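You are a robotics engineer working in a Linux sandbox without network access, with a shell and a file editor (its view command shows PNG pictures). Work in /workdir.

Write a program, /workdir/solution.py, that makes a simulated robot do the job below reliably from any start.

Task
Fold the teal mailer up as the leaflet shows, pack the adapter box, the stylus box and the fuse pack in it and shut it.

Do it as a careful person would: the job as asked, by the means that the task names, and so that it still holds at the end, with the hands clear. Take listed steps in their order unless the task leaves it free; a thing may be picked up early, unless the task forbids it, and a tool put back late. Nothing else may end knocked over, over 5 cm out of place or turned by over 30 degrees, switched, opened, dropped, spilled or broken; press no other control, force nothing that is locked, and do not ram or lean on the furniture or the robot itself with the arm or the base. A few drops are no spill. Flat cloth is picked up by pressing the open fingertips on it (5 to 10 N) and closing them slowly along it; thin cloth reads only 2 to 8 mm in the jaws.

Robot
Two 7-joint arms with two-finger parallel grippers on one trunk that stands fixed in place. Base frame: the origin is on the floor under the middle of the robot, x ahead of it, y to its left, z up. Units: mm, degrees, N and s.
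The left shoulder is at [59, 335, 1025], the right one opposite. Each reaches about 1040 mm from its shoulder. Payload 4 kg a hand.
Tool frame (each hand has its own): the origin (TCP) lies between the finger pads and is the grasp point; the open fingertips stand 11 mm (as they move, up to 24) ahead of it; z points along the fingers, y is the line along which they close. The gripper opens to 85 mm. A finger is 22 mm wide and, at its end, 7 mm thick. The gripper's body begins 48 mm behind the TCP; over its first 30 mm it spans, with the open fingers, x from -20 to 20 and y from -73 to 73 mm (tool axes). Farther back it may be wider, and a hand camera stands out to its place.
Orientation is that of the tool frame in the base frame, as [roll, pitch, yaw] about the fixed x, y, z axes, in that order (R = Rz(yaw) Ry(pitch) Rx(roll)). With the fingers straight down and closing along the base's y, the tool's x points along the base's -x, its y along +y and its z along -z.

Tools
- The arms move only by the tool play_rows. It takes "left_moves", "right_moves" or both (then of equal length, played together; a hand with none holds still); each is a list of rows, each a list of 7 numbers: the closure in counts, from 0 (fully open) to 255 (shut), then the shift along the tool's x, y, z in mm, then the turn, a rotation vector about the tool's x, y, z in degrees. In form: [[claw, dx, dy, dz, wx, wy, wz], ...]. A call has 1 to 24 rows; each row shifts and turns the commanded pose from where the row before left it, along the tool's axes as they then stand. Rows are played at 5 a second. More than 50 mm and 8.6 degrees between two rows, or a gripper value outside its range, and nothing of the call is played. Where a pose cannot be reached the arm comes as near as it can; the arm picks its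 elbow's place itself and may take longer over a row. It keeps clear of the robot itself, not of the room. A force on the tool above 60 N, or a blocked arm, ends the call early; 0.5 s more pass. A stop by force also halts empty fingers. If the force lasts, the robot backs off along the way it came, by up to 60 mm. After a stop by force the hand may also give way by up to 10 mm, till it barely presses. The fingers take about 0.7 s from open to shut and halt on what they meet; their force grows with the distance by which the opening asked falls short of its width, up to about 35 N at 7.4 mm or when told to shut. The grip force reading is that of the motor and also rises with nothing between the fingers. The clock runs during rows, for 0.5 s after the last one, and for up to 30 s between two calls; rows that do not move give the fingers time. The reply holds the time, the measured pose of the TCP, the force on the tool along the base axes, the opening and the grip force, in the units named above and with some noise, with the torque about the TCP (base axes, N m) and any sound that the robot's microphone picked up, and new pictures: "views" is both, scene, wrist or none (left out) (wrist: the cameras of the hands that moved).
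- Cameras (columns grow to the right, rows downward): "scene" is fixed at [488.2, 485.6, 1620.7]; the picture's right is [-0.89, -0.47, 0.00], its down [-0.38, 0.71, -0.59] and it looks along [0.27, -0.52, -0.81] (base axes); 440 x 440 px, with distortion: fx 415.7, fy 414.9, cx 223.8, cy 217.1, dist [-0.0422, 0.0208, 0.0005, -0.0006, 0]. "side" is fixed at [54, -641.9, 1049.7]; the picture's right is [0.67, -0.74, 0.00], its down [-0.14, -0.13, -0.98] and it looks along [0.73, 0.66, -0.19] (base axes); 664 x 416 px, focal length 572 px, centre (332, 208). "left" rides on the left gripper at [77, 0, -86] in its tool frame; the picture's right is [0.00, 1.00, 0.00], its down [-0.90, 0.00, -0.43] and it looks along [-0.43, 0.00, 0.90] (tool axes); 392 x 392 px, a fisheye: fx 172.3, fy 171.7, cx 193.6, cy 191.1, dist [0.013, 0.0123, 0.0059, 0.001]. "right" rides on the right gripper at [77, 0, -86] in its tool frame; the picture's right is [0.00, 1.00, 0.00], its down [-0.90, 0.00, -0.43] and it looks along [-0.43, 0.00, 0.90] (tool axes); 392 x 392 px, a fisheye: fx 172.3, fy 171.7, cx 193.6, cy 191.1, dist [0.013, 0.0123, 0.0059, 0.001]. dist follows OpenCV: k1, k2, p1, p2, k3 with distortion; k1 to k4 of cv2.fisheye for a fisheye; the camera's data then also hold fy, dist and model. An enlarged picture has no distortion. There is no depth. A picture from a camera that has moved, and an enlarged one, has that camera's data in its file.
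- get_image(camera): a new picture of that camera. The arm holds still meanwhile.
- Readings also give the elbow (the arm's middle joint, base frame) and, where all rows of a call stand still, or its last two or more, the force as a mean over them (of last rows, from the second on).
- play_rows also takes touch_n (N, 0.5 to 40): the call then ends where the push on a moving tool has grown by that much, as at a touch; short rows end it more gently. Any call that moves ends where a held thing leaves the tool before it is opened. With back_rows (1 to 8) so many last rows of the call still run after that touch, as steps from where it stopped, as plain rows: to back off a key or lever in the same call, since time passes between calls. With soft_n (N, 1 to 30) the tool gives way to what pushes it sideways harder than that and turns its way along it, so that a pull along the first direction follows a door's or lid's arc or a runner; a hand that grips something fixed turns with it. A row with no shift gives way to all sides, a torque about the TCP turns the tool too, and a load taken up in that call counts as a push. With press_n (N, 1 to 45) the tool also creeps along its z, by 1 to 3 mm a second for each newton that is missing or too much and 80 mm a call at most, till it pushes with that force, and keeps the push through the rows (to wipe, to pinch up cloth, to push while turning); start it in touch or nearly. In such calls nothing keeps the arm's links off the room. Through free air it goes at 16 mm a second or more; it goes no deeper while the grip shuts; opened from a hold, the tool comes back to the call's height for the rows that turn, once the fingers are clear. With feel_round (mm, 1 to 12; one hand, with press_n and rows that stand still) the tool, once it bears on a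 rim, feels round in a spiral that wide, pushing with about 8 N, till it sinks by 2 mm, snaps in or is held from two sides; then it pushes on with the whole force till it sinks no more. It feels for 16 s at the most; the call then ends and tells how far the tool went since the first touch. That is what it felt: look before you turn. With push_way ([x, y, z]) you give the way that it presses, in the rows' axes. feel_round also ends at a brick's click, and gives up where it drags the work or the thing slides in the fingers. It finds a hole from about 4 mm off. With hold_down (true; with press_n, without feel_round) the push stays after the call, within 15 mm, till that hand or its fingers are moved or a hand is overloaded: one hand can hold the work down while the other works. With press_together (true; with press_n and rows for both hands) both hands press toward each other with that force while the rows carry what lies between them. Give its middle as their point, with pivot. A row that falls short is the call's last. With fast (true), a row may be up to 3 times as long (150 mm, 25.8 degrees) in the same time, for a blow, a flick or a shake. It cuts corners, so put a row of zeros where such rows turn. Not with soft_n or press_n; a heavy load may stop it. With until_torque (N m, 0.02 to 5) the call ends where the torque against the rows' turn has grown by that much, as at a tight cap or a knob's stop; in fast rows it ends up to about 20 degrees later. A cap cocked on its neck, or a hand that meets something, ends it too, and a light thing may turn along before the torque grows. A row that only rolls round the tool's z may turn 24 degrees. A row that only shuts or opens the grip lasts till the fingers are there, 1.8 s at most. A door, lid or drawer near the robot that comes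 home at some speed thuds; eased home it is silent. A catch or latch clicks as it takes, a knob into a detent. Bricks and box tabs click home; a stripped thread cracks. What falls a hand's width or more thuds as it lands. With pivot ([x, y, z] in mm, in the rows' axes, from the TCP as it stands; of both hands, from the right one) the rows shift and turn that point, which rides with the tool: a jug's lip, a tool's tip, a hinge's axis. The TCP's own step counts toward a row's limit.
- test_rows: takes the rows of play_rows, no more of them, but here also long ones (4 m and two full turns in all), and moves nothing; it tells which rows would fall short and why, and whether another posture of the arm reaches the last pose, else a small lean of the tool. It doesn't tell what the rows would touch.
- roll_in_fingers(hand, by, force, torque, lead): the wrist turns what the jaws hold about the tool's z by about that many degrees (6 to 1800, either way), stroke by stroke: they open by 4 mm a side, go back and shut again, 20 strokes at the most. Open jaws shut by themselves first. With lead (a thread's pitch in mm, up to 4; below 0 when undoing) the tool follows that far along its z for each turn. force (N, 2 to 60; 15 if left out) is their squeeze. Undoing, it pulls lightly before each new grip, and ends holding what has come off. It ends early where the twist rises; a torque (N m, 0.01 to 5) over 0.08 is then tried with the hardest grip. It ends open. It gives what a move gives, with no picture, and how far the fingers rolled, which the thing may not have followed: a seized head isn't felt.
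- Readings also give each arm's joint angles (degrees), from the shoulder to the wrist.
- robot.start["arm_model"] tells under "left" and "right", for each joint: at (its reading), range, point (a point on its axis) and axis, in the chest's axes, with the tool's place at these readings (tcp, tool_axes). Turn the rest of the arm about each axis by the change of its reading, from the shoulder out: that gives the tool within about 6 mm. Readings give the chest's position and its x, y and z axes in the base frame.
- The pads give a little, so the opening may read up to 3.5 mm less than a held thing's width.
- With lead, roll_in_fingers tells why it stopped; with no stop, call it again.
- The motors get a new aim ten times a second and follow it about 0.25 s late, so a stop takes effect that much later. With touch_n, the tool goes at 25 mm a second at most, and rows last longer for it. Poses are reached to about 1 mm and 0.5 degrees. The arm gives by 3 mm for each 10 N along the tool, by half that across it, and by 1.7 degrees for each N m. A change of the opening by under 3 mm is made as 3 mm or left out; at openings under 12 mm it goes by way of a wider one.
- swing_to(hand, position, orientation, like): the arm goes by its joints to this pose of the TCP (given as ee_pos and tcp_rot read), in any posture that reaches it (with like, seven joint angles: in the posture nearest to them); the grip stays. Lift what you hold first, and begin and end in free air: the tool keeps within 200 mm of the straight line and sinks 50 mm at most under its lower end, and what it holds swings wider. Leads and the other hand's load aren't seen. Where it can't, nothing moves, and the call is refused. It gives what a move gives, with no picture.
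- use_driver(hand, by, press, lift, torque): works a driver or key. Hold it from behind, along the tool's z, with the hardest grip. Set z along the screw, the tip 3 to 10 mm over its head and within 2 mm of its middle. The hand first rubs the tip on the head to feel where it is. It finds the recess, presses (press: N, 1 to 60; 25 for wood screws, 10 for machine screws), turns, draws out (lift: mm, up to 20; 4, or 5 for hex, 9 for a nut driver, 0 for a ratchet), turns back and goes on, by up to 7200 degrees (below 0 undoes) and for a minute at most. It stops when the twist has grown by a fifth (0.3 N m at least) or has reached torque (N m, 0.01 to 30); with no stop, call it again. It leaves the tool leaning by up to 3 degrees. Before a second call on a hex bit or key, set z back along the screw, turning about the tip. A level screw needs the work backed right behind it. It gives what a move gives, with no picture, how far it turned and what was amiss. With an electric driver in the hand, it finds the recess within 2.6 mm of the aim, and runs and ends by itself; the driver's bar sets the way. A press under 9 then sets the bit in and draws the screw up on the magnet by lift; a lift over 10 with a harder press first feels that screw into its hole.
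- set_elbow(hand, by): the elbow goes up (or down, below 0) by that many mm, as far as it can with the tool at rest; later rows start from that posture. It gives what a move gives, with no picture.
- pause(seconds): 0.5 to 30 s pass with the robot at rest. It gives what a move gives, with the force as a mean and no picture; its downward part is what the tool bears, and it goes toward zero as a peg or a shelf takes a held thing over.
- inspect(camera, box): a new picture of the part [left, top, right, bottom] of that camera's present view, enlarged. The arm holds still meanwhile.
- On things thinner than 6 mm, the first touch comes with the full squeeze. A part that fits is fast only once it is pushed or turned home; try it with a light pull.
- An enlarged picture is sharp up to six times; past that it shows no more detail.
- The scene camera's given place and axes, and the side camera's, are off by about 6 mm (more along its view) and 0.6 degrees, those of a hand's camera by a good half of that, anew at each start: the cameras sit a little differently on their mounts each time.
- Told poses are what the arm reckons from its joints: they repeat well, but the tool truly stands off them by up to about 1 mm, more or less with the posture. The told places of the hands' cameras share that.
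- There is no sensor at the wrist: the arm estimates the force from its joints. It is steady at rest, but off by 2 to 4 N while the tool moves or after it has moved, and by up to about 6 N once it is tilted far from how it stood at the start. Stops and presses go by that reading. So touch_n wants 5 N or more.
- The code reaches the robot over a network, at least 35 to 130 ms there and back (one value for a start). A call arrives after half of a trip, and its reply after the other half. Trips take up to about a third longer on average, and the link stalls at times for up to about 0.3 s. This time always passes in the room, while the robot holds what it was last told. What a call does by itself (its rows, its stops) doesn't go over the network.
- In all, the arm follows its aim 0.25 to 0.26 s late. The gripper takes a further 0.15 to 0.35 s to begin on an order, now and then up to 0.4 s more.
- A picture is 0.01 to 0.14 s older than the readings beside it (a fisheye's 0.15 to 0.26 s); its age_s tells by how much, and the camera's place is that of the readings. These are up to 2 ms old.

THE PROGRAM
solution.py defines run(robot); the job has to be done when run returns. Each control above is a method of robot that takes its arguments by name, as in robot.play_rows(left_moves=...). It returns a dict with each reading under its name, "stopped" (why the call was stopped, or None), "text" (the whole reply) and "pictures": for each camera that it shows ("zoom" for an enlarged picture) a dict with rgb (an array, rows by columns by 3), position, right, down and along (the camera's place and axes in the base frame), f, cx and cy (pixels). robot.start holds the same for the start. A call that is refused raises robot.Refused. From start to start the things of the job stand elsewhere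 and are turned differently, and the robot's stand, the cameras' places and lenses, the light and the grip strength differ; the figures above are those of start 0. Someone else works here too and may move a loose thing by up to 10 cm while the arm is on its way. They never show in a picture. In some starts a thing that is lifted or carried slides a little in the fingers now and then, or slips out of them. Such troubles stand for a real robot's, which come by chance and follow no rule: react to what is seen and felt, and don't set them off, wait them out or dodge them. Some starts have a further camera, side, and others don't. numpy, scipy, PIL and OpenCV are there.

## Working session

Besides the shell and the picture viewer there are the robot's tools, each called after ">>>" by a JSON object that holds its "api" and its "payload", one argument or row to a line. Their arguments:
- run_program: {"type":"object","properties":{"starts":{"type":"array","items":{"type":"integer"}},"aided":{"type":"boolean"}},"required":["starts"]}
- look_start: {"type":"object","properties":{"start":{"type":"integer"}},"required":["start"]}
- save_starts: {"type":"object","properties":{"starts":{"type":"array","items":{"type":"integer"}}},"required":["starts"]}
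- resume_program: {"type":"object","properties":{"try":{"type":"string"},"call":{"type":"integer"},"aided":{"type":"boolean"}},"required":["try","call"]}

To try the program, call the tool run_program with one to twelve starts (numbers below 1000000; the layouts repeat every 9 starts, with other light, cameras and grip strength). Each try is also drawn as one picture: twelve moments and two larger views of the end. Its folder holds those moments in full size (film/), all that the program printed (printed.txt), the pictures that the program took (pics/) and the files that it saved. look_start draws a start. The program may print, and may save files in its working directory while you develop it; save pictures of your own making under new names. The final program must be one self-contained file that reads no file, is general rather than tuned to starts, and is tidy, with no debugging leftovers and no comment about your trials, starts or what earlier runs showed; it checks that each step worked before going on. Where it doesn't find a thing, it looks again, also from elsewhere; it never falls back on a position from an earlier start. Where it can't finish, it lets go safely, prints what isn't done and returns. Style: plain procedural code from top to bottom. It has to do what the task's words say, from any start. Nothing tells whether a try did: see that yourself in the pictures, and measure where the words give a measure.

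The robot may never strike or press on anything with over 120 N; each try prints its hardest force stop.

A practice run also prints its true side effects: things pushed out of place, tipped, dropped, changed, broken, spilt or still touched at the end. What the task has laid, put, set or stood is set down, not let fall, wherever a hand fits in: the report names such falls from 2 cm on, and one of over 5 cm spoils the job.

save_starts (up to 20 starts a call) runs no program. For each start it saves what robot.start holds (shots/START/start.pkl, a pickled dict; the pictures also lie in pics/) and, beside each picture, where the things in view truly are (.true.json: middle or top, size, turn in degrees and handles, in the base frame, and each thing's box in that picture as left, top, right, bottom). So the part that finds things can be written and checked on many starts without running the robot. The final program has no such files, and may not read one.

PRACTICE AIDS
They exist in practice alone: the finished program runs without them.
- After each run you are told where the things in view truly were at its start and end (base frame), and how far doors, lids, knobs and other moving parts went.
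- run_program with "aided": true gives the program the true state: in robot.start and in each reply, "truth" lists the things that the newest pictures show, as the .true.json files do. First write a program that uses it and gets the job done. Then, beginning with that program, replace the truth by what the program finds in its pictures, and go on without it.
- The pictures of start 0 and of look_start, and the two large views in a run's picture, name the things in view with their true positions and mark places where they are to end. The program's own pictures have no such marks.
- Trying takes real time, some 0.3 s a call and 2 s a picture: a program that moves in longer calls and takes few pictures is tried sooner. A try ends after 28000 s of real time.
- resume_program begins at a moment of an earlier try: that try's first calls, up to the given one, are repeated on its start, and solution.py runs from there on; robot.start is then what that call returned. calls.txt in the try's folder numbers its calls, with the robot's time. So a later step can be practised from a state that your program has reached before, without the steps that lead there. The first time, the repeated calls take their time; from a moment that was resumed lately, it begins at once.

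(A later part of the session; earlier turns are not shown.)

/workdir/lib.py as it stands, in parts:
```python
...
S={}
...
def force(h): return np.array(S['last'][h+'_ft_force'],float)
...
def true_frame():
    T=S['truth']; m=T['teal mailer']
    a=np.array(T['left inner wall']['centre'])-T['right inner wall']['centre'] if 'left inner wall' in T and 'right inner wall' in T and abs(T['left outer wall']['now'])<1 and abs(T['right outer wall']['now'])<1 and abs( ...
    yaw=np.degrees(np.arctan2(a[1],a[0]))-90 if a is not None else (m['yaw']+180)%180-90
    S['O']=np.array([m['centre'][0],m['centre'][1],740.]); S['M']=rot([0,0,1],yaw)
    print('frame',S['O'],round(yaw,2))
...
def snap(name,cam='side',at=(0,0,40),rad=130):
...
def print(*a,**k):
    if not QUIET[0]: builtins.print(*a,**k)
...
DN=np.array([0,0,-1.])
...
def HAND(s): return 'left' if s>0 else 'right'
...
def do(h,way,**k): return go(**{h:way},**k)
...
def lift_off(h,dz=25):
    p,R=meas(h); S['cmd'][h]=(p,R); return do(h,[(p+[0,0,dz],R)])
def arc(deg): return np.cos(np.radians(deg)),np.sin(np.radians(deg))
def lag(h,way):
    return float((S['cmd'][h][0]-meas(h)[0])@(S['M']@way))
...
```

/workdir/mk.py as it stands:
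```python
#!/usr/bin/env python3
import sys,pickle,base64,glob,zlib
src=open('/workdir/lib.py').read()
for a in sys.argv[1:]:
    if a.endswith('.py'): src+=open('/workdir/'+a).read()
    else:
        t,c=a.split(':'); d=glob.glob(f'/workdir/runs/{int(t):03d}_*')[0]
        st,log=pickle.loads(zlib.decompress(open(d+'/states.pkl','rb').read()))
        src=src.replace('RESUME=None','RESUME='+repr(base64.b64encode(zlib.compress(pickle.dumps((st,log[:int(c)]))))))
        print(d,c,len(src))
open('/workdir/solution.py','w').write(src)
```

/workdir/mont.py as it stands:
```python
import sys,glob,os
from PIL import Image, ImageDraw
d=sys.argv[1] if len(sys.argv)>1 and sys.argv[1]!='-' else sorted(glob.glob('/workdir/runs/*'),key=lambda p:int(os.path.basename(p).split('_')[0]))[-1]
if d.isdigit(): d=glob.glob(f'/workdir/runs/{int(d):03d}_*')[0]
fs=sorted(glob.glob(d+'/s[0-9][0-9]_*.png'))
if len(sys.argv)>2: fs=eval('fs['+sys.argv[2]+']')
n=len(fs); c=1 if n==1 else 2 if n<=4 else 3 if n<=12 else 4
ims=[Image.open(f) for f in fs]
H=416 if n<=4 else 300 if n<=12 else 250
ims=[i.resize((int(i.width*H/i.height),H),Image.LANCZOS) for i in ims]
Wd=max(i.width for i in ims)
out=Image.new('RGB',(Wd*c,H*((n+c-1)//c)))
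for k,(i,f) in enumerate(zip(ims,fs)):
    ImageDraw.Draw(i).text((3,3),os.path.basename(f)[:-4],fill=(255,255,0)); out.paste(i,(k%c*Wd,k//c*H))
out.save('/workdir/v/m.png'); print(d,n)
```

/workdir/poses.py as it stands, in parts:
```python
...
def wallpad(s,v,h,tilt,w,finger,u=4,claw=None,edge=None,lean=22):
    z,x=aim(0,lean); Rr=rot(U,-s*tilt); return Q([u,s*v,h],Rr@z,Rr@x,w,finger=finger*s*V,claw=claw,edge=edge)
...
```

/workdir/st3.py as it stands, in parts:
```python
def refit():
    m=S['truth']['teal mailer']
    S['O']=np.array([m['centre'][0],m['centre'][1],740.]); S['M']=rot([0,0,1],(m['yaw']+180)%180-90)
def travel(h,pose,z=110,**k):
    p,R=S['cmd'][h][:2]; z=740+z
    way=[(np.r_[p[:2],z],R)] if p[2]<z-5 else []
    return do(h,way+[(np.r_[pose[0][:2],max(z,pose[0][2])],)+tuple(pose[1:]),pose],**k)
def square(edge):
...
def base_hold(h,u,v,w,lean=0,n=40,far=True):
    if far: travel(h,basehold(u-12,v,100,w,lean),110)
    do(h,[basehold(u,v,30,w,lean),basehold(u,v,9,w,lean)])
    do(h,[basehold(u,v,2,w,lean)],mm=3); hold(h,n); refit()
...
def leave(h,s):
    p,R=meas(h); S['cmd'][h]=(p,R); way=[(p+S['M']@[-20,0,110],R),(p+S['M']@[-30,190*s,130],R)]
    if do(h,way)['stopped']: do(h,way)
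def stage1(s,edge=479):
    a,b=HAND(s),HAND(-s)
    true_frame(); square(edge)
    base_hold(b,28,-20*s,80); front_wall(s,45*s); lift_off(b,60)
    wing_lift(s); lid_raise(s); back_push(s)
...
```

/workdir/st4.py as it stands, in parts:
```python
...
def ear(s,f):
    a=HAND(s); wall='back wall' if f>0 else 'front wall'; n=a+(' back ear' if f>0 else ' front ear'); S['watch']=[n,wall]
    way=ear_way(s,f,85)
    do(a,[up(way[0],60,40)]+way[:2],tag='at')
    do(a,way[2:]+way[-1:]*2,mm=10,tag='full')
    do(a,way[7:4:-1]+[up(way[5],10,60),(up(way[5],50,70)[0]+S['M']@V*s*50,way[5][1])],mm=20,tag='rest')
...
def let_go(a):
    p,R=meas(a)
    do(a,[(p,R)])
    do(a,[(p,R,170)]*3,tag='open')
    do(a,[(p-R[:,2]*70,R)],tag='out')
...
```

```bash
cd /workdir; python3 - <<'EOF'
import json,glob
seen={}
for f in sorted(glob.glob('shots/*/pics/*.true.json')+glob.glob('runs/04[45]*/pics/*.true.json')):
    d=json.load(open(f))
    for t in (d if isinstance(d,list) else d.get('things',d)):
        seen[t['name']]=t
for n,t in seen.items():
    if 'left' in n: continue
    print({k:v for k,v in t.items() if k not in('box',)})
EOF
python3 mont.py; ls runs/045_start4 runs/045_start4/pics
```

```text
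{'name': 'teal mailer', 'centre': [615.0, 56.0, 741.0], 'size': [186.0, 103.0, 3.0], 'yaw': -99.0, 'tilt': 0, 'foot_top_z': [740.0, 743.0]}
{'name': 'adapter box', 'centre': [742.0, 316.0, 748.0], 'size': [72.0, 46.0, 16.0], 'yaw': -94.0, 'tilt': 0, 'foot_top_z': [740.0, 756.0]}
{'name': 'teal mailer inside', 'top': [619.0, 55.0, 743.0], 'size': [142.0, 76.0], 'yaw': -99.0}
{'name': 'stylus box', 'centre': [842.0, 252.0, 748.0], 'size': [60.0, 44.0, 16.0], 'yaw': -107.0, 'tilt': 0, 'foot_top_z': [740.0, 756.0]}
{'name': 'fuse pack', 'centre': [822.0, -365.0, 748.0], 'size': [56.0, 40.0, 16.0], 'yaw': -115.0, 'tilt': 0, 'foot_top_z': [740.0, 756.0]}
{'name': 'teal mailer right inner wall', 'centre': [583.0, -136.0, 741.0], 'handles': [[580.0, -159.0, 741.0]], 'moves': 'turns', 'axis': [-0.99, 0.16, 0.0], 'pivot': [588.0, -105.0, 741.0], 'now': -0.0, 'shut_open': [90.0, 0.0]}
{'name': 'teal mailer right wall top', 'centre': [589.0, -102.0, 741.0], 'moves': 'turns', 'axis': [-0.99, 0.16, 0.0], 'pivot': [589.0, -99.0, 741.0], 'now': -0.0, 'shut_open': [90.0, 0.0]}
{'name': 'teal mailer right front ear', 'centre': [516.0, -42.0, 741.0], 'handles': [[517.0, -59.0, 741.0]], 'moves': 'turns', 'axis': [-0.99, 0.16, 0.0], 'pivot': [518.0, -19.0, 741.0], 'now': -0.0, 'shut_open': [90.0, 0.0]}
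{'name': 'teal mailer right outer wall', 'centre': [595.0, -68.0, 741.0], 'moves': 'turns', 'axis': [-0.99, 0.16, 0.0], 'pivot': [600.0, -36.0, 741.0], 'now': -0.0, 'shut_open': [90.0, 0.0]}
{'name': 'teal mailer front wall', 'centre': [533.0, 69.0, 741.0], 'moves': 'turns', 'axis': [0.16, 0.99, 0.0], 'pivot': [564.0, 64.0, 741.0], 'now': -0.0, 'shut_open': [90.0, 0.0]}
{'name': 'teal mailer right back ear', 'centre': [677.0, -69.0, 741.0], 'handles': [[671.0, -85.0, 741.0]], 'moves': 'turns', 'axis': [-0.99, 0.16, 0.0], 'pivot': [683.0, -47.0, 741.0], 'now': 0.0, 'shut_open': [90.0, 0.0]}
{'name': 'teal mailer back wall', 'centre': [713.0, -41.0, 741.0], 'moves': 'turns', 'axis': [0.04, -1.0, 0.0], 'pivot': [681.0, -42.0, 741.0], 'now': -0.0, 'shut_open': [90.0, 0.0]}
/workdir/runs/045_start4 3
runs/045_start4:
calls.txt
film
film.png
pics
printed.txt
s01_wipe.png
s02_shut.png
s03_end.png
solution.py
states.pkl

runs/045_start4/pics:
123_zoom.json
123_zoom.png
128_zoom.json
128_zoom.png
132_zoom.json
132_zoom.png
```

View /workdir/v/m.png

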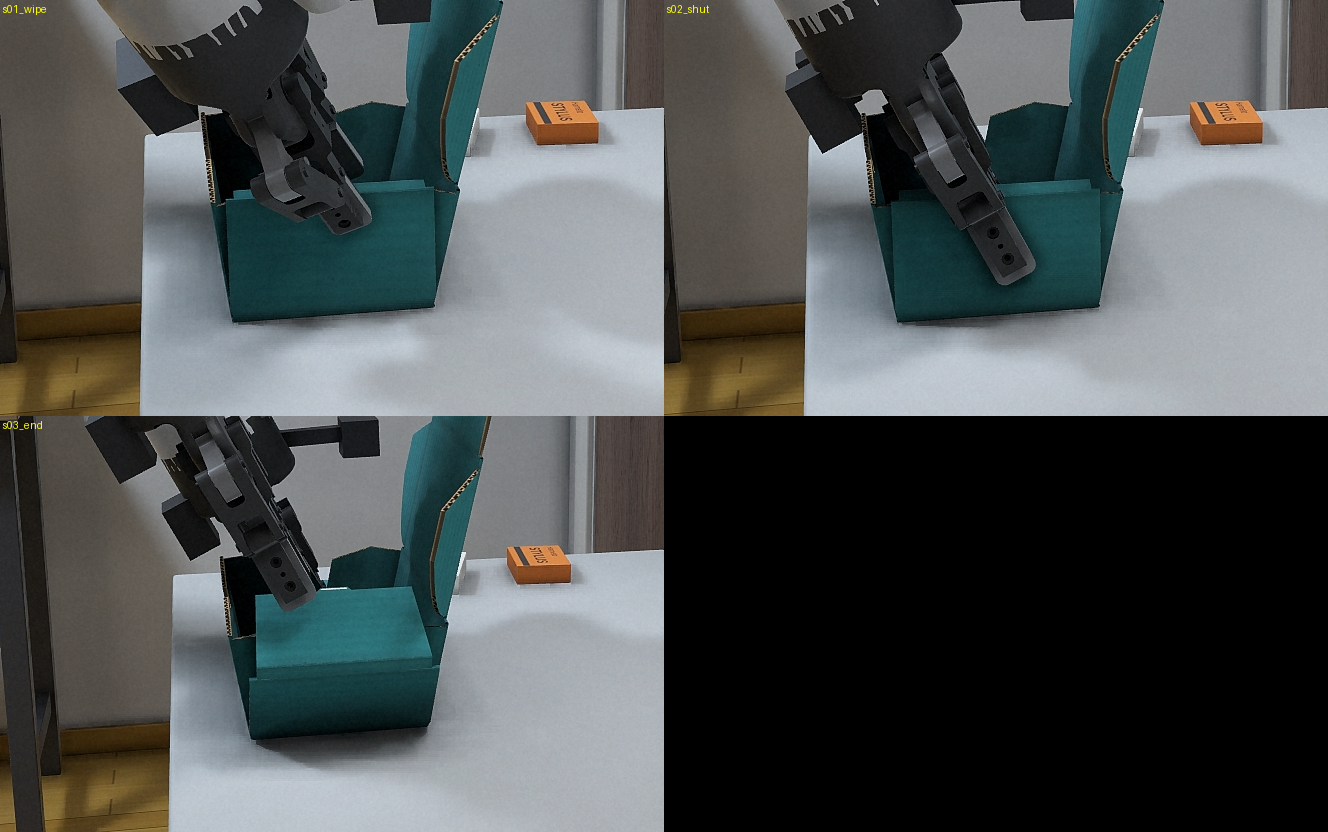

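```bash
cd /workdir; cat > e16.py <<'EOF'
def main(robot):
    true_frame(); square(479)
    base_hold('left',4,42,0,26)
    s=-1; a='right'; S['watch']=[a+' outer wall',a+' wall top',a+' inner wall']
    mk=lambda d,h,w=85:wallpad(s,224-d,h,3,w,1,u=-27,lean=0)
    travel(a,mk(-10,60),110)
    do(a,[mk(-9,20),mk(-7,6)]); do(a,[mk(-6,-1.5)]*2,mm=3); d=6
    do(a,[mk(d,-1.5)],mm=3,tag='in'); c=lag(a,-s*V)
    L=64
    at=lambda t,k=1,up=0:mk(d-(1-k)*c+L-L*arc(t)[0]-1.5*arc(t)[1],-1.5+L*arc(t)[1]+up)
    do(a,[at(t) for t in (3,6,10,14,19,25)]+[at(32,.9),at(40,.75),at(48,.6),at(56,.45),at(64,.4)]+[at(64,.4)]*8,tag='lift')
    P=lambda *L:[wallpad(s,v,h,tilt,w,-1,u=u,lean=lean,edge=DN if lean else None) for v,h,tilt,w,u,lean in L]
    do(a,[at(64,-2,4),at(64,-6,4)]+P((245,60,20,30,0,0),(245,30,35,0,0,0),(243,7,35,0,0,0),(212,7,35,0,0,0)),tag='under')
    on=lambda t,r,*k:(93.5+r*arc(t)[0],1.5+r*arc(t)[1])+k
    do(a,P(on(8,116,35,0,0,0),on(15,114,35,0,0,4),on(25,112,35,0,0,8),on(35,110,35,0,0,12),on(50,108,32,20,0,16),on(65,108,28,40,0,20),on(80,106,25,58,0,24),on(95,103,25,58,0,26)),mm=15,tag='up')
    do(a,P((70,94,25,58,0,26),(60,80,25,54,0,26),(58,64,25,48,0,26)),mm=10,tag='flat')
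    do(a,P((61,52,20,42,0,26),(66,42,14,34,0,26)),mm=8,tag='down')
    do(a,P((71,32,8,27,0,26),(75,24,4,22,0,26)),mm=4,tag='24')
    do(a,P((78,19,2,18,0,26)),mm=3,tag='19')
    do(a,P((81,15,0,15,0,26)),mm=3,tag='15')
    do(a,P((84,12,0,11,0,26)),mm=3,tag='12')
    p,R=S['cmd'][a]
    do(a,[(p,R,255)]*3,tag='shut')
    snap('shut',cam='side',at=(0,s*70,50),rad=110)
    let_go(a)
EOF
./mk.py poses.py st3.py st4.py e16.py 33:7
```

```text
/workdir/runs/033_start4 7 2187130
```

>>> {"api": "resume_program", "payload": {
  "try": "033_start4",
  "call": 7,
  "aided": true
}}

```text
start 4: the program ran to its end; ended at 58 s after 22 calls; force stops 0; side effects: post box is still touched; post box right inner is still touched; picture: runs/046_start4/film.png
truly, at the start (base frame, mm): teal mailer middle [612.0, 42.0, 741.0], turned -80.0 degrees; adapter box middle [686.0, 264.0, 748.0], turned -105.0 degrees; teal mailer inside top [616.0, 43.0, 743.0], turned -80.0 degrees; stylus box middle [774.0, 272.0, 748.0], turned -94.0 degrees; fuse pack middle [736.0, -339.0, 748.0], turned -124.0 degrees; teal mailer right front ear middle [550.0, -82.0, 741.0], turned to -0.0 degrees (shut 90.0, open 0.0); teal mailer right wall top middle [639.0, -115.0, 741.0], turned to -0.0 degrees (shut 90.0, open 0.0); teal mailer left inner wall middle [579.0, 233.0, 741.0], turned to -0.0 degrees (shut 90.0, open 0.0); teal mailer right outer wall middle [633.0, -81.0, 741.0], turned to -0.0 degrees (shut 90.0, open 0.0); teal mailer left front ear middle [512.0, 139.0, 741.0], turned to -0.0 degrees (shut 90.0, open 0.0); teal mailer right inner wall middle [645.0, -149.0, 741.0], turned to -0.0 degrees (shut 90.0, open 0.0); teal mailer left wall top middle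 [585.0, 200.0, 741.0], turned to -0.0 degrees (shut 90.0, open 0.0); teal mailer left outer wall middle [591.0, 166.0, 741.0], turned to -0.0 degrees (shut 90.0, open 0.0); teal mailer front wall middle [530.0, 28.0, 741.0], turned to 0.0 degrees (shut 90.0, open 0.0); teal mailer right back ear middle [711.0, -55.0, 741.0], turned to 0.0 degrees (shut 90.0, open 0.0); teal mailer left back ear middle [673.0, 167.0, 741.0], turned to 0.0 degrees (shut 90.0, open 0.0)
truly, at the end (base frame, mm): teal mailer middle [573.0, 51.0, 741.0], turned -90.0 degrees; adapter box middle [686.0, 265.0, 748.0], turned -105.0 degrees; teal mailer inside top [577.0, 51.0, 743.0], turned -90.0 degrees; stylus box middle [774.0, 272.0, 748.0], turned -94.0 degrees; fuse pack middle [736.0, -339.0, 748.0], turned -124.0 degrees; teal mailer right inner wall middle [573.0, -51.0, 807.0], turned to 98.5 degrees (shut 90.0, open 0.0); teal mailer right wall top middle [573.0, -80.0, 797.0], turned to 11.2 degrees (shut 90.0, open 0.0); teal mailer right outer wall middle [573.0, -60.0, 768.0], turned to 55.4 degrees (shut 90.0, open 0.0); teal mailer left outer wall middle [573.0, 176.0, 742.0], turned to 0.1 degrees (shut 90.0, open 0.0); teal mailer back wall middle [656.0, 51.0, 741.0], turned to 0.0 degrees (shut 90.0, open 0.0); teal mailer front wall middle [490.0, 51.0, 742.0], turned to 0.0 degrees (shut 90.0, open 0.0); teal mailer left back ear middle [655.0, 163.0, 742.0], turned to 0.1 degrees (shut 90.0, open 0.0); teal mailer left front ear middle [491.0, 163.0, 742.0], turned to 0.0 degrees (shut 90.0, open 0.0); teal mailer right front ear middle [491.0, -62.0, 742.0], turned to 0.0 degrees (shut 90.0, open 0.0); teal mailer left wall top middle [573.0, 211.0, 742.0],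 turned to -0.0 degrees (shut 90.0, open 0.0); teal mailer left inner wall middle [573.0, 245.0, 742.0], turned to 0.0 degrees (shut 90.0, open 0.0)
truly, parts that move: teal mailer right front ear turns from 90 (shut) to 0 (open) degrees: -0 at the start, -0 to -0 on the way, 0 at the end; teal mailer right wall top turns from 90 (shut) to 0 (open) degrees: -0 at the start, -0 to 25.9 on the way, 11.2 at the end; teal mailer left inner wall turns from 90 (shut) to 0 (open) degrees: -0 at the start, -0 to -0 on the way, 0 at the end; teal mailer right outer wall turns from 90 (shut) to 0 (open) degrees: -0 at the start, -0 to 90.6 on the way, 55.4 at the end; teal mailer left front ear turns from 90 (shut) to 0 (open) degrees: -0 at the start, -0 to -0 on the way, 0 at the end; teal mailer right inner wall turns from 90 (shut) to 0 (open) degrees: -0 at the start, -0 to 154.6 on the way, 98.5 at the end; teal mailer left wall top turns from 90 (shut) to 0 (open) degrees: -0 at the start, -0 to -0 on the way, -0 at the end; teal mailer left outer wall turns from 90 (shut) to 0 (open) degrees: -0 at the start, -0 to 0.1 on the way, 0.1 at the end
#7 [up] 18s l 49,183,136 e 0,-1,0 F 0,0,0 w0 r -12,-170,135 e 1,1,-1 F 0,0,0 w0 |  | -39,17,2 y0 t0
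#11 [hold] 26s l 3,41,29 e 0,-1,0 F -14,6,41 w0 |  | 0,0,1 y0 t0
#15 [in] 32s r -27,-182,12 e 0,-6,1 F -2,-9,4 w86 | 0.0 -0.0 0.0 | 1,-1,1 y0 t0
#16 [lift] 37s r -27,-147,70 e 0,-2,1 F -1,-4,2 w85 | -0.0 14.0 51.1 | 1,-1,1 y0 t0
#17 [under] 40s r 1,-226,27 e 1,0,0 F 0,0,1 w0 | 2.6 3.7 26.5 | 1,-1,1 y0 t0
#18 [up] 44s r 2,-121,113 e 0,0,1 F 2,0,0 w59 | 72.1 12.6 47.8 | 1,-1,1 y0 t0
#19 [flat] 45s r 0,-90,76 e 0,0,0 F 2,0,3 w48 | 81.9 13.4 92.8 | 1,-1,1 y0 t0
#20 [down] 47s r -1,-89,62 e 0,0,0 F -1,-2,1 w34 | 83.4 11.4 126.0 | 2,-1,1 y0 t0
#21 [24] 48s r 0,-88,51 e 1,0,1 F 2,-1,2 w22 | 86.3 9.8 148.0 | 2,-1,1 y0 t0
#22 [19] 50s r -1,-88,46 e 0,0,1 F 1,-2,2 w18 | 88.5 10.0 154.6 | 2,-1,1 y0 t0
#23 [15] 51s r 0,-88,43 e 0,0,2 F 1,-2,3 w16 | 89.9 12.9 154.6 | 2,-1,1 y0 t0
#24 [12] 52s r -1,-90,41 e 0,-1,2 F 1,-2,4 w12 | 90.0 19.0 154.3 | 2,-1,1 y0 t0
#25 [shut] 54s r 0,-92,40 e 0,-3,1 F 1,-6,5 w6 | 90.6 25.9 154.1 | 2,-1,1 y0 t0
  angles shut {'right inner wall': 154, 'right outer wall': 91, 'right wall top': 26} base [ 2. -1.  1.] -90.0 0
#28 [open] 57s r 0,-92,39 e 0,0,0 F 0,0,0 w28 | 81.4 17.1 148.7 | 2,-1,1 y0 t0
#29 [out] 58s r -31,-92,102 e 0,0,0 F 1,0,0 w28 | 55.5 11.2 98.4 | 2,-1,1 y0 t0
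calls 29 real 56
```

```bash
cd /workdir
cat > e17.py <<'EOF'
def side_wall(s):
    a=HAND(s); S['watch']=[a+' outer wall',a+' wall top',a+' inner wall','front wall','back wall',a+' front ear',a+' back ear']
    mk=lambda d,h,w=85:wallpad(s,224-d,h,3,w,1,u=-27,lean=0)
    travel(a,mk(-10,60),110)
    do(a,[mk(-9,20),mk(-7,6)]); do(a,[mk(-6,-1.5)]*2,mm=3); d=6
    do(a,[mk(d,-1.5)],mm=3,tag='in'); c=lag(a,-s*V)
    L=64
    at=lambda t,k=1,up=0:mk(d-(1-k)*c+L-L*arc(t)[0]-1.5*arc(t)[1],-1.5+L*arc(t)[1]+up)
    do(a,[at(t) for t in (3,6,10,14,19,25)]+[at(32,.9),at(40,.75),at(48,.6),at(56,.45),at(64,.4)]+[at(64,.4)]*8,tag='lift')
    P=lambda *L:[wallpad(s,v,h,tilt,w,-1,u=u,lean=lean,edge=DN if lean else None) for v,h,tilt,w,u,lean in L]
    do(a,[at(64,-2,4),at(64,-6,4)]+P((245,60,20,30,0,0),(245,30,35,0,0,0),(243,7,35,0,0,0),(212,7,35,0,0,0)),tag='under')
    on=lambda t,r,*k:(93.5+r*arc(t)[0],1.5+r*arc(t)[1])+k
    do(a,P(on(8,116,35,0,0,0),on(15,114,35,0,0,4),on(25,112,35,0,0,8),on(35,110,35,0,0,12),on(50,108,32,20,0,16),on(65,108,28,40,0,22),on(80,106,25,58,0,28),on(95,103,25,58,2,32)),mm=15,tag='up')
    do(a,P((72,94,25,58,4,35),(63,80,25,54,6,35),(61,66,25,48,8,35)),mm=10,tag='flat')
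    do(a,P((63,54,20,42,10,35),(67,45,14,33,12,35)),mm=8,tag='down')
    do(a,P((72,37,8,25,14,35),(77,31,4,20,16,35)),mm=4,tag='31')
    do(a,P((81,26,2,15,18,35),(85,20,0,11,20,35)),mm=3,tag='20')
    p,R=S['cmd'][a]
    do(a,[(p,R,255)]*3,tag='shut')
    for k in range(1,7):
        r=do(a,[(p+[0,0,-6*k],R)],mm=3,tag='push')
        if force(a)[2]>42: break
    snap('shut',cam='side',at=(0,s*70,50),rad=110)
def main(robot):
    stage1(-1)
    lift_off('left',60); refit(); base_hold('left',4,20,75,28)
    ear(-1,1); ear(-1,-1)
    leave('left',1); base_hold('right',4,-15,65,28)
    ear(1,1); ear(1,-1)
    lift_off('right',20); base_hold('right',4,-42,0,26,far=False)
    side_wall(1); let_go('left')
    snap('end',cam='side',at=(0,40,50),rad=130)
EOF
./mk.py poses.py st3.py st4.py e17.py 43:72
```

```text
/workdir/runs/043_start4 72 2270386
```

>>> {"api": "resume_program", "payload": {
  "try": "043_start4",
  "call": 72,
  "aided": true
}}

```text
start 4: the program ran to its end; ended at 228 s after 27 calls; force stops 0; side effects: post box is still touched; picture: runs/047_start4/film.png
truly, at the start (base frame, mm): teal mailer middle [612.0, 42.0, 741.0], turned -80.0 degrees; adapter box middle [686.0, 264.0, 748.0], turned -105.0 degrees; teal mailer inside top [616.0, 43.0, 743.0], turned -80.0 degrees; stylus box middle [774.0, 272.0, 748.0], turned -94.0 degrees; fuse pack middle [736.0, -339.0, 748.0], turned -124.0 degrees; teal mailer right front ear middle [550.0, -82.0, 741.0], turned to -0.0 degrees (shut 90.0, open 0.0); teal mailer right wall top middle [639.0, -115.0, 741.0], turned to -0.0 degrees (shut 90.0, open 0.0); teal mailer left inner wall middle [579.0, 233.0, 741.0], turned to -0.0 degrees (shut 90.0, open 0.0); teal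 mailer right outer wall middle [633.0, -81.0, 741.0], turned to -0.0 degrees (shut 90.0, open 0.0); teal mailer left front ear middle [512.0, 139.0, 741.0], turned to -0.0 degrees (shut 90.0, open 0.0); teal mailer right inner wall middle [645.0, -149.0, 741.0], turned to -0.0 degrees (shut 90.0, open 0.0); teal mailer left wall top middle [585.0, 200.0, 741.0], turned to -0.0 degrees (shut 90.0, open 0.0); teal mailer left outer wall middle [591.0, 166.0, 741.0], turned to -0.0 degrees (shut 90.0, open 0.0); teal mailer front wall middle [530.0, 28.0, 741.0], turned to 0.0 degrees (shut 90.0, open 0.0); teal mailer right back ear middle [711.0, -55.0, 741.0], turned to 0.0 degrees (shut 90.0, open 0.0); teal mailer left back ear middle [673.0, 167.0, 741.0], turned to 0.0 degrees (shut 90.0, open 0.0)
truly, at the end (base frame, mm): teal mailer middle [581.0, 46.0, 741.0], turned -90.0 degrees; adapter box middle [686.0, 265.0, 748.0], turned -105.0 degrees; teal mailer inside top [585.0, 46.0, 743.0], turned -90.0 degrees; stylus box middle [774.0, 272.0, 748.0], turned -94.0 degrees; fuse pack middle [736.0, -339.0, 748.0], turned -124.0 degrees; teal mailer left wall top middle [582.0, 136.0, 805.0], turned to 89.0 degrees (shut 90.0, open 0.0); teal mailer left front ear middle [552.0, 136.0, 772.0], turned to 89.4 degrees (shut 90.0, open 0.0); teal mailer back wall middle [634.0, 46.0, 773.0], turned to 88.3 degrees (shut 90.0, open 0.0); teal mailer left inner wall middle [582.0, 133.0, 774.0], turned to 90.4 degrees (shut 90.0, open 0.0); teal mailer left outer wall middle [582.0, 140.0, 773.0], turned to 89.5 degrees (shut 90.0, open 0.0); teal mailer front wall middle [529.0, 46.0, 773.0], turned to 88.4 degrees (shut 90.0, open 0.0); teal mailer right back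 ear middle [612.0, -48.0, 772.0], turned to 77.9 degrees (shut 90.0, open 0.0); teal mailer right front ear middle [552.0, -46.0, 772.0], turned to 84.2 degrees (shut 90.0, open 0.0); teal mailer left back ear middle [611.0, 136.0, 772.0], turned to 89.4 degrees (shut 90.0, open 0.0); teal mailer left lid wing middle [637.0, 151.0, 854.0], turned to 0.4 degrees (shut 90.0, open 0.0); teal mailer right outer wall middle [581.0, -79.0, 742.0], turned to 0.2 degrees (shut 90.0, open 0.0)
truly, parts that move: teal mailer right front ear turns from 90 (shut) to 0 (open) degrees: -0 at the start, -27.9 to 170.4 on the way, 84.2 at the end; teal mailer right wall top turns from 90 (shut) to 0 (open) degrees: -0 at the start, -0.1 to -0 on the way, -0.1 at the end; teal mailer left inner wall turns from 90 (shut) to 0 (open) degrees: -0 at the start, -0 to 127.1 on the way, 90.4 at the end; teal mailer right outer wall turns from 90 (shut) to 0 (open) degrees: -0 at the start, -0 to 0.2 on the way, 0.2 at the end; teal mailer left front ear turns from 90 (shut) to 0 (open) degrees: -0 at the start, -27.9 to 166.5 on the way, 89.4 at the end; teal mailer right inner wall turns from 90 (shut) to 0 (open) degrees: -0 at the start, -0 to -0 on the way, 0 at the end; teal mailer left wall top turns from 90 (shut) to 0 (open) degrees: -0 at the start, -0 to 90.3 on the way, 89 at the end; teal mailer left outer wall turns from 90 (shut) to 0 (open) degrees: -0 at the start, -0.2 to 90.5 on the way, 89.5 at the end
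and): the held thing left the tool; the commanded  | 86.5 83.4 | -2,-8,1 y1 t0
#76 [hold] 192s r 3,-39,28 e 0,3,0 F -13,-9,40 w0 | 86.5 83.4 | 0,-5,1 y1 t0
#80 [in] 199s l -27,182,13 e 0,6,1 F -2,7,4 w86 | 0.0 0.5 0.2 83.4 82.4 86.5 79.5 | 1,0,1 y1 t0
#81 [lift] 203s l -27,146,70 e 0,1,1 F -1,3,6 w85 | 0.0 16.1 51.1 83.3 82.4 86.5 79.5 | 1,0,1 y1 t0
#82 [under] 206s l 0,226,26 e 0,0,-1 F -1,1,2 w0 | 1.9 4.9 26.1 83.3 82.4 86.5 79.5 | 1,1,1 y1 t0
#83 [up] 209s l 1,120,112 e 0,0,0 F 0,0,4 w59 | 69.1 14.9 50.8 83.3 80.4 86.5 84.2 | 1,1,1 y1 t0
#84 [flat] 211s l 5,93,78 e 0,0,0 F 0,1,3 w48 | 79.2 14.9 90.7 83.3 80.2 87.4 86.8 | 1,1,1 y1 t0
#85 [down] 212s l 6,85,71 e -2,-4,5 F -6,-4,13 w43 | 84.1 2.2 116.8 83.3 80.8 88.3 94.9 | 2,1,1 y1 t0
#86 [31] 214s l 7,77,70 e -4,-12,13 F -11,-8,22 w42 | 90.2 2.8 117.7 83.3 82.8 89.8 108.7 | 3,1,1 y0 t0
#87 [20] 216s l 14,88,48 e 0,0,0 F -1,0,4 w17 STOP stopped in row 5 (left hand): the held thing left the tool; the commanded p | 90.4 41.3 127.1 83.8 83.8 89.9 89.9 | 4,2,1 y0 t0
#88 [shut] 218s l 14,91,48 e 0,3,0 F -1,5,4 w10 | 90.5 54.6 122.9 83.9 83.9 90.0 90.0 | 4,2,1 y0 t0
#89 [push] 219s l 14,92,47 e 0,3,6 F -5,7,13 w10 | 90.4 59.1 120.5 83.9 83.9 89.9 89.9 | 4,2,1 y0 t0
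#90 [push] 220s l 14,92,47 e 0,3,11 F -8,9,24 w10 | 90.4 59.8 119.7 83.9 83.9 89.9 89.9 | 4,2,1 y0 t0
#91 [push] 221s l 16,92,42 e 2,4,12 F -3,8,23 w10 | 90.4 60.4 119.2 83.9 83.9 90.0 89.9 | 4,2,1 y0 t0
#92 [push] 222s l 17,92,37 e 3,4,13 F -6,10,25 w10 | 90.4 60.8 118.8 83.9 83.9 89.9 89.9 | 4,2,1 y0 t0
#93 [push] 223s l 17,92,36 e 3,4,18 F -9,11,34 w10 | 90.1 65.8 114.0 83.9 83.9 89.6 89.6 | 4,2,1 y0 t0
#94 [push] 224s l 17,92,34 e 4,3,22 F -9,12,40 w10 <heard=click> | 89.6 86.7 93.7 84.8 84.7 89.4 89.4 | 4,2,1 y0 t0
  angles shut {'back wall': 86, 'front wall': 86, 'left back ear': 89, 'left front ear': 89, 'left inner wall': 93, 'left outer wall': 90, 'left wall top': 88, 'lid': -1, 'right back ear': 78, 'right front ear': 84, 'right lid wing': 23} base [4.  1.9 1. ] -90.0 0
#97 [open] 227s l 17,93,33 e 0,1,0 F -1,3,4 w28 | 89.5 89.0 90.4 88.4 88.3 89.4 89.4 | 4,2,1 y0 t0
#98 [out] 228s l -23,91,90 e 0,-1,0 F 0,1,2 w29 | 89.5 89.0 90.4 88.4 88.3 89.4 89.4 | 4,2,1 y0 t0
  angles end {'back wall': 88, 'front wall': 88, 'left back ear': 89, 'left front ear': 89, 'left inner wall': 90, 'left outer wall': 90, 'left wall top': 89, 'lid': -1, 'right back ear': 78, 'right front ear': 84, 'right lid wing': 23} base [4.  1.9 1. ] -90.0 0
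calls 99 real 58
```

```bash
cd /workdir; ls
```

```text
e1.py
e10.py
e11.py
e12.py
e13.py
e14.py
e15.py
e16.py
e17.py
e2.py
e3.py
e4.py
e5.py
e6.py
e7.py
e8.py
e9.py
ears.py
geo.py
grid.py
lib.py
mk.py
mont.py
pics
poses.py
rect.py
runs
shots
solution.py
st1.py
st2.py
st3.py
st4.py
start0
t1.py
t2.py
t3.py
t4.py
t5.py
tools_sheet.py
v
```

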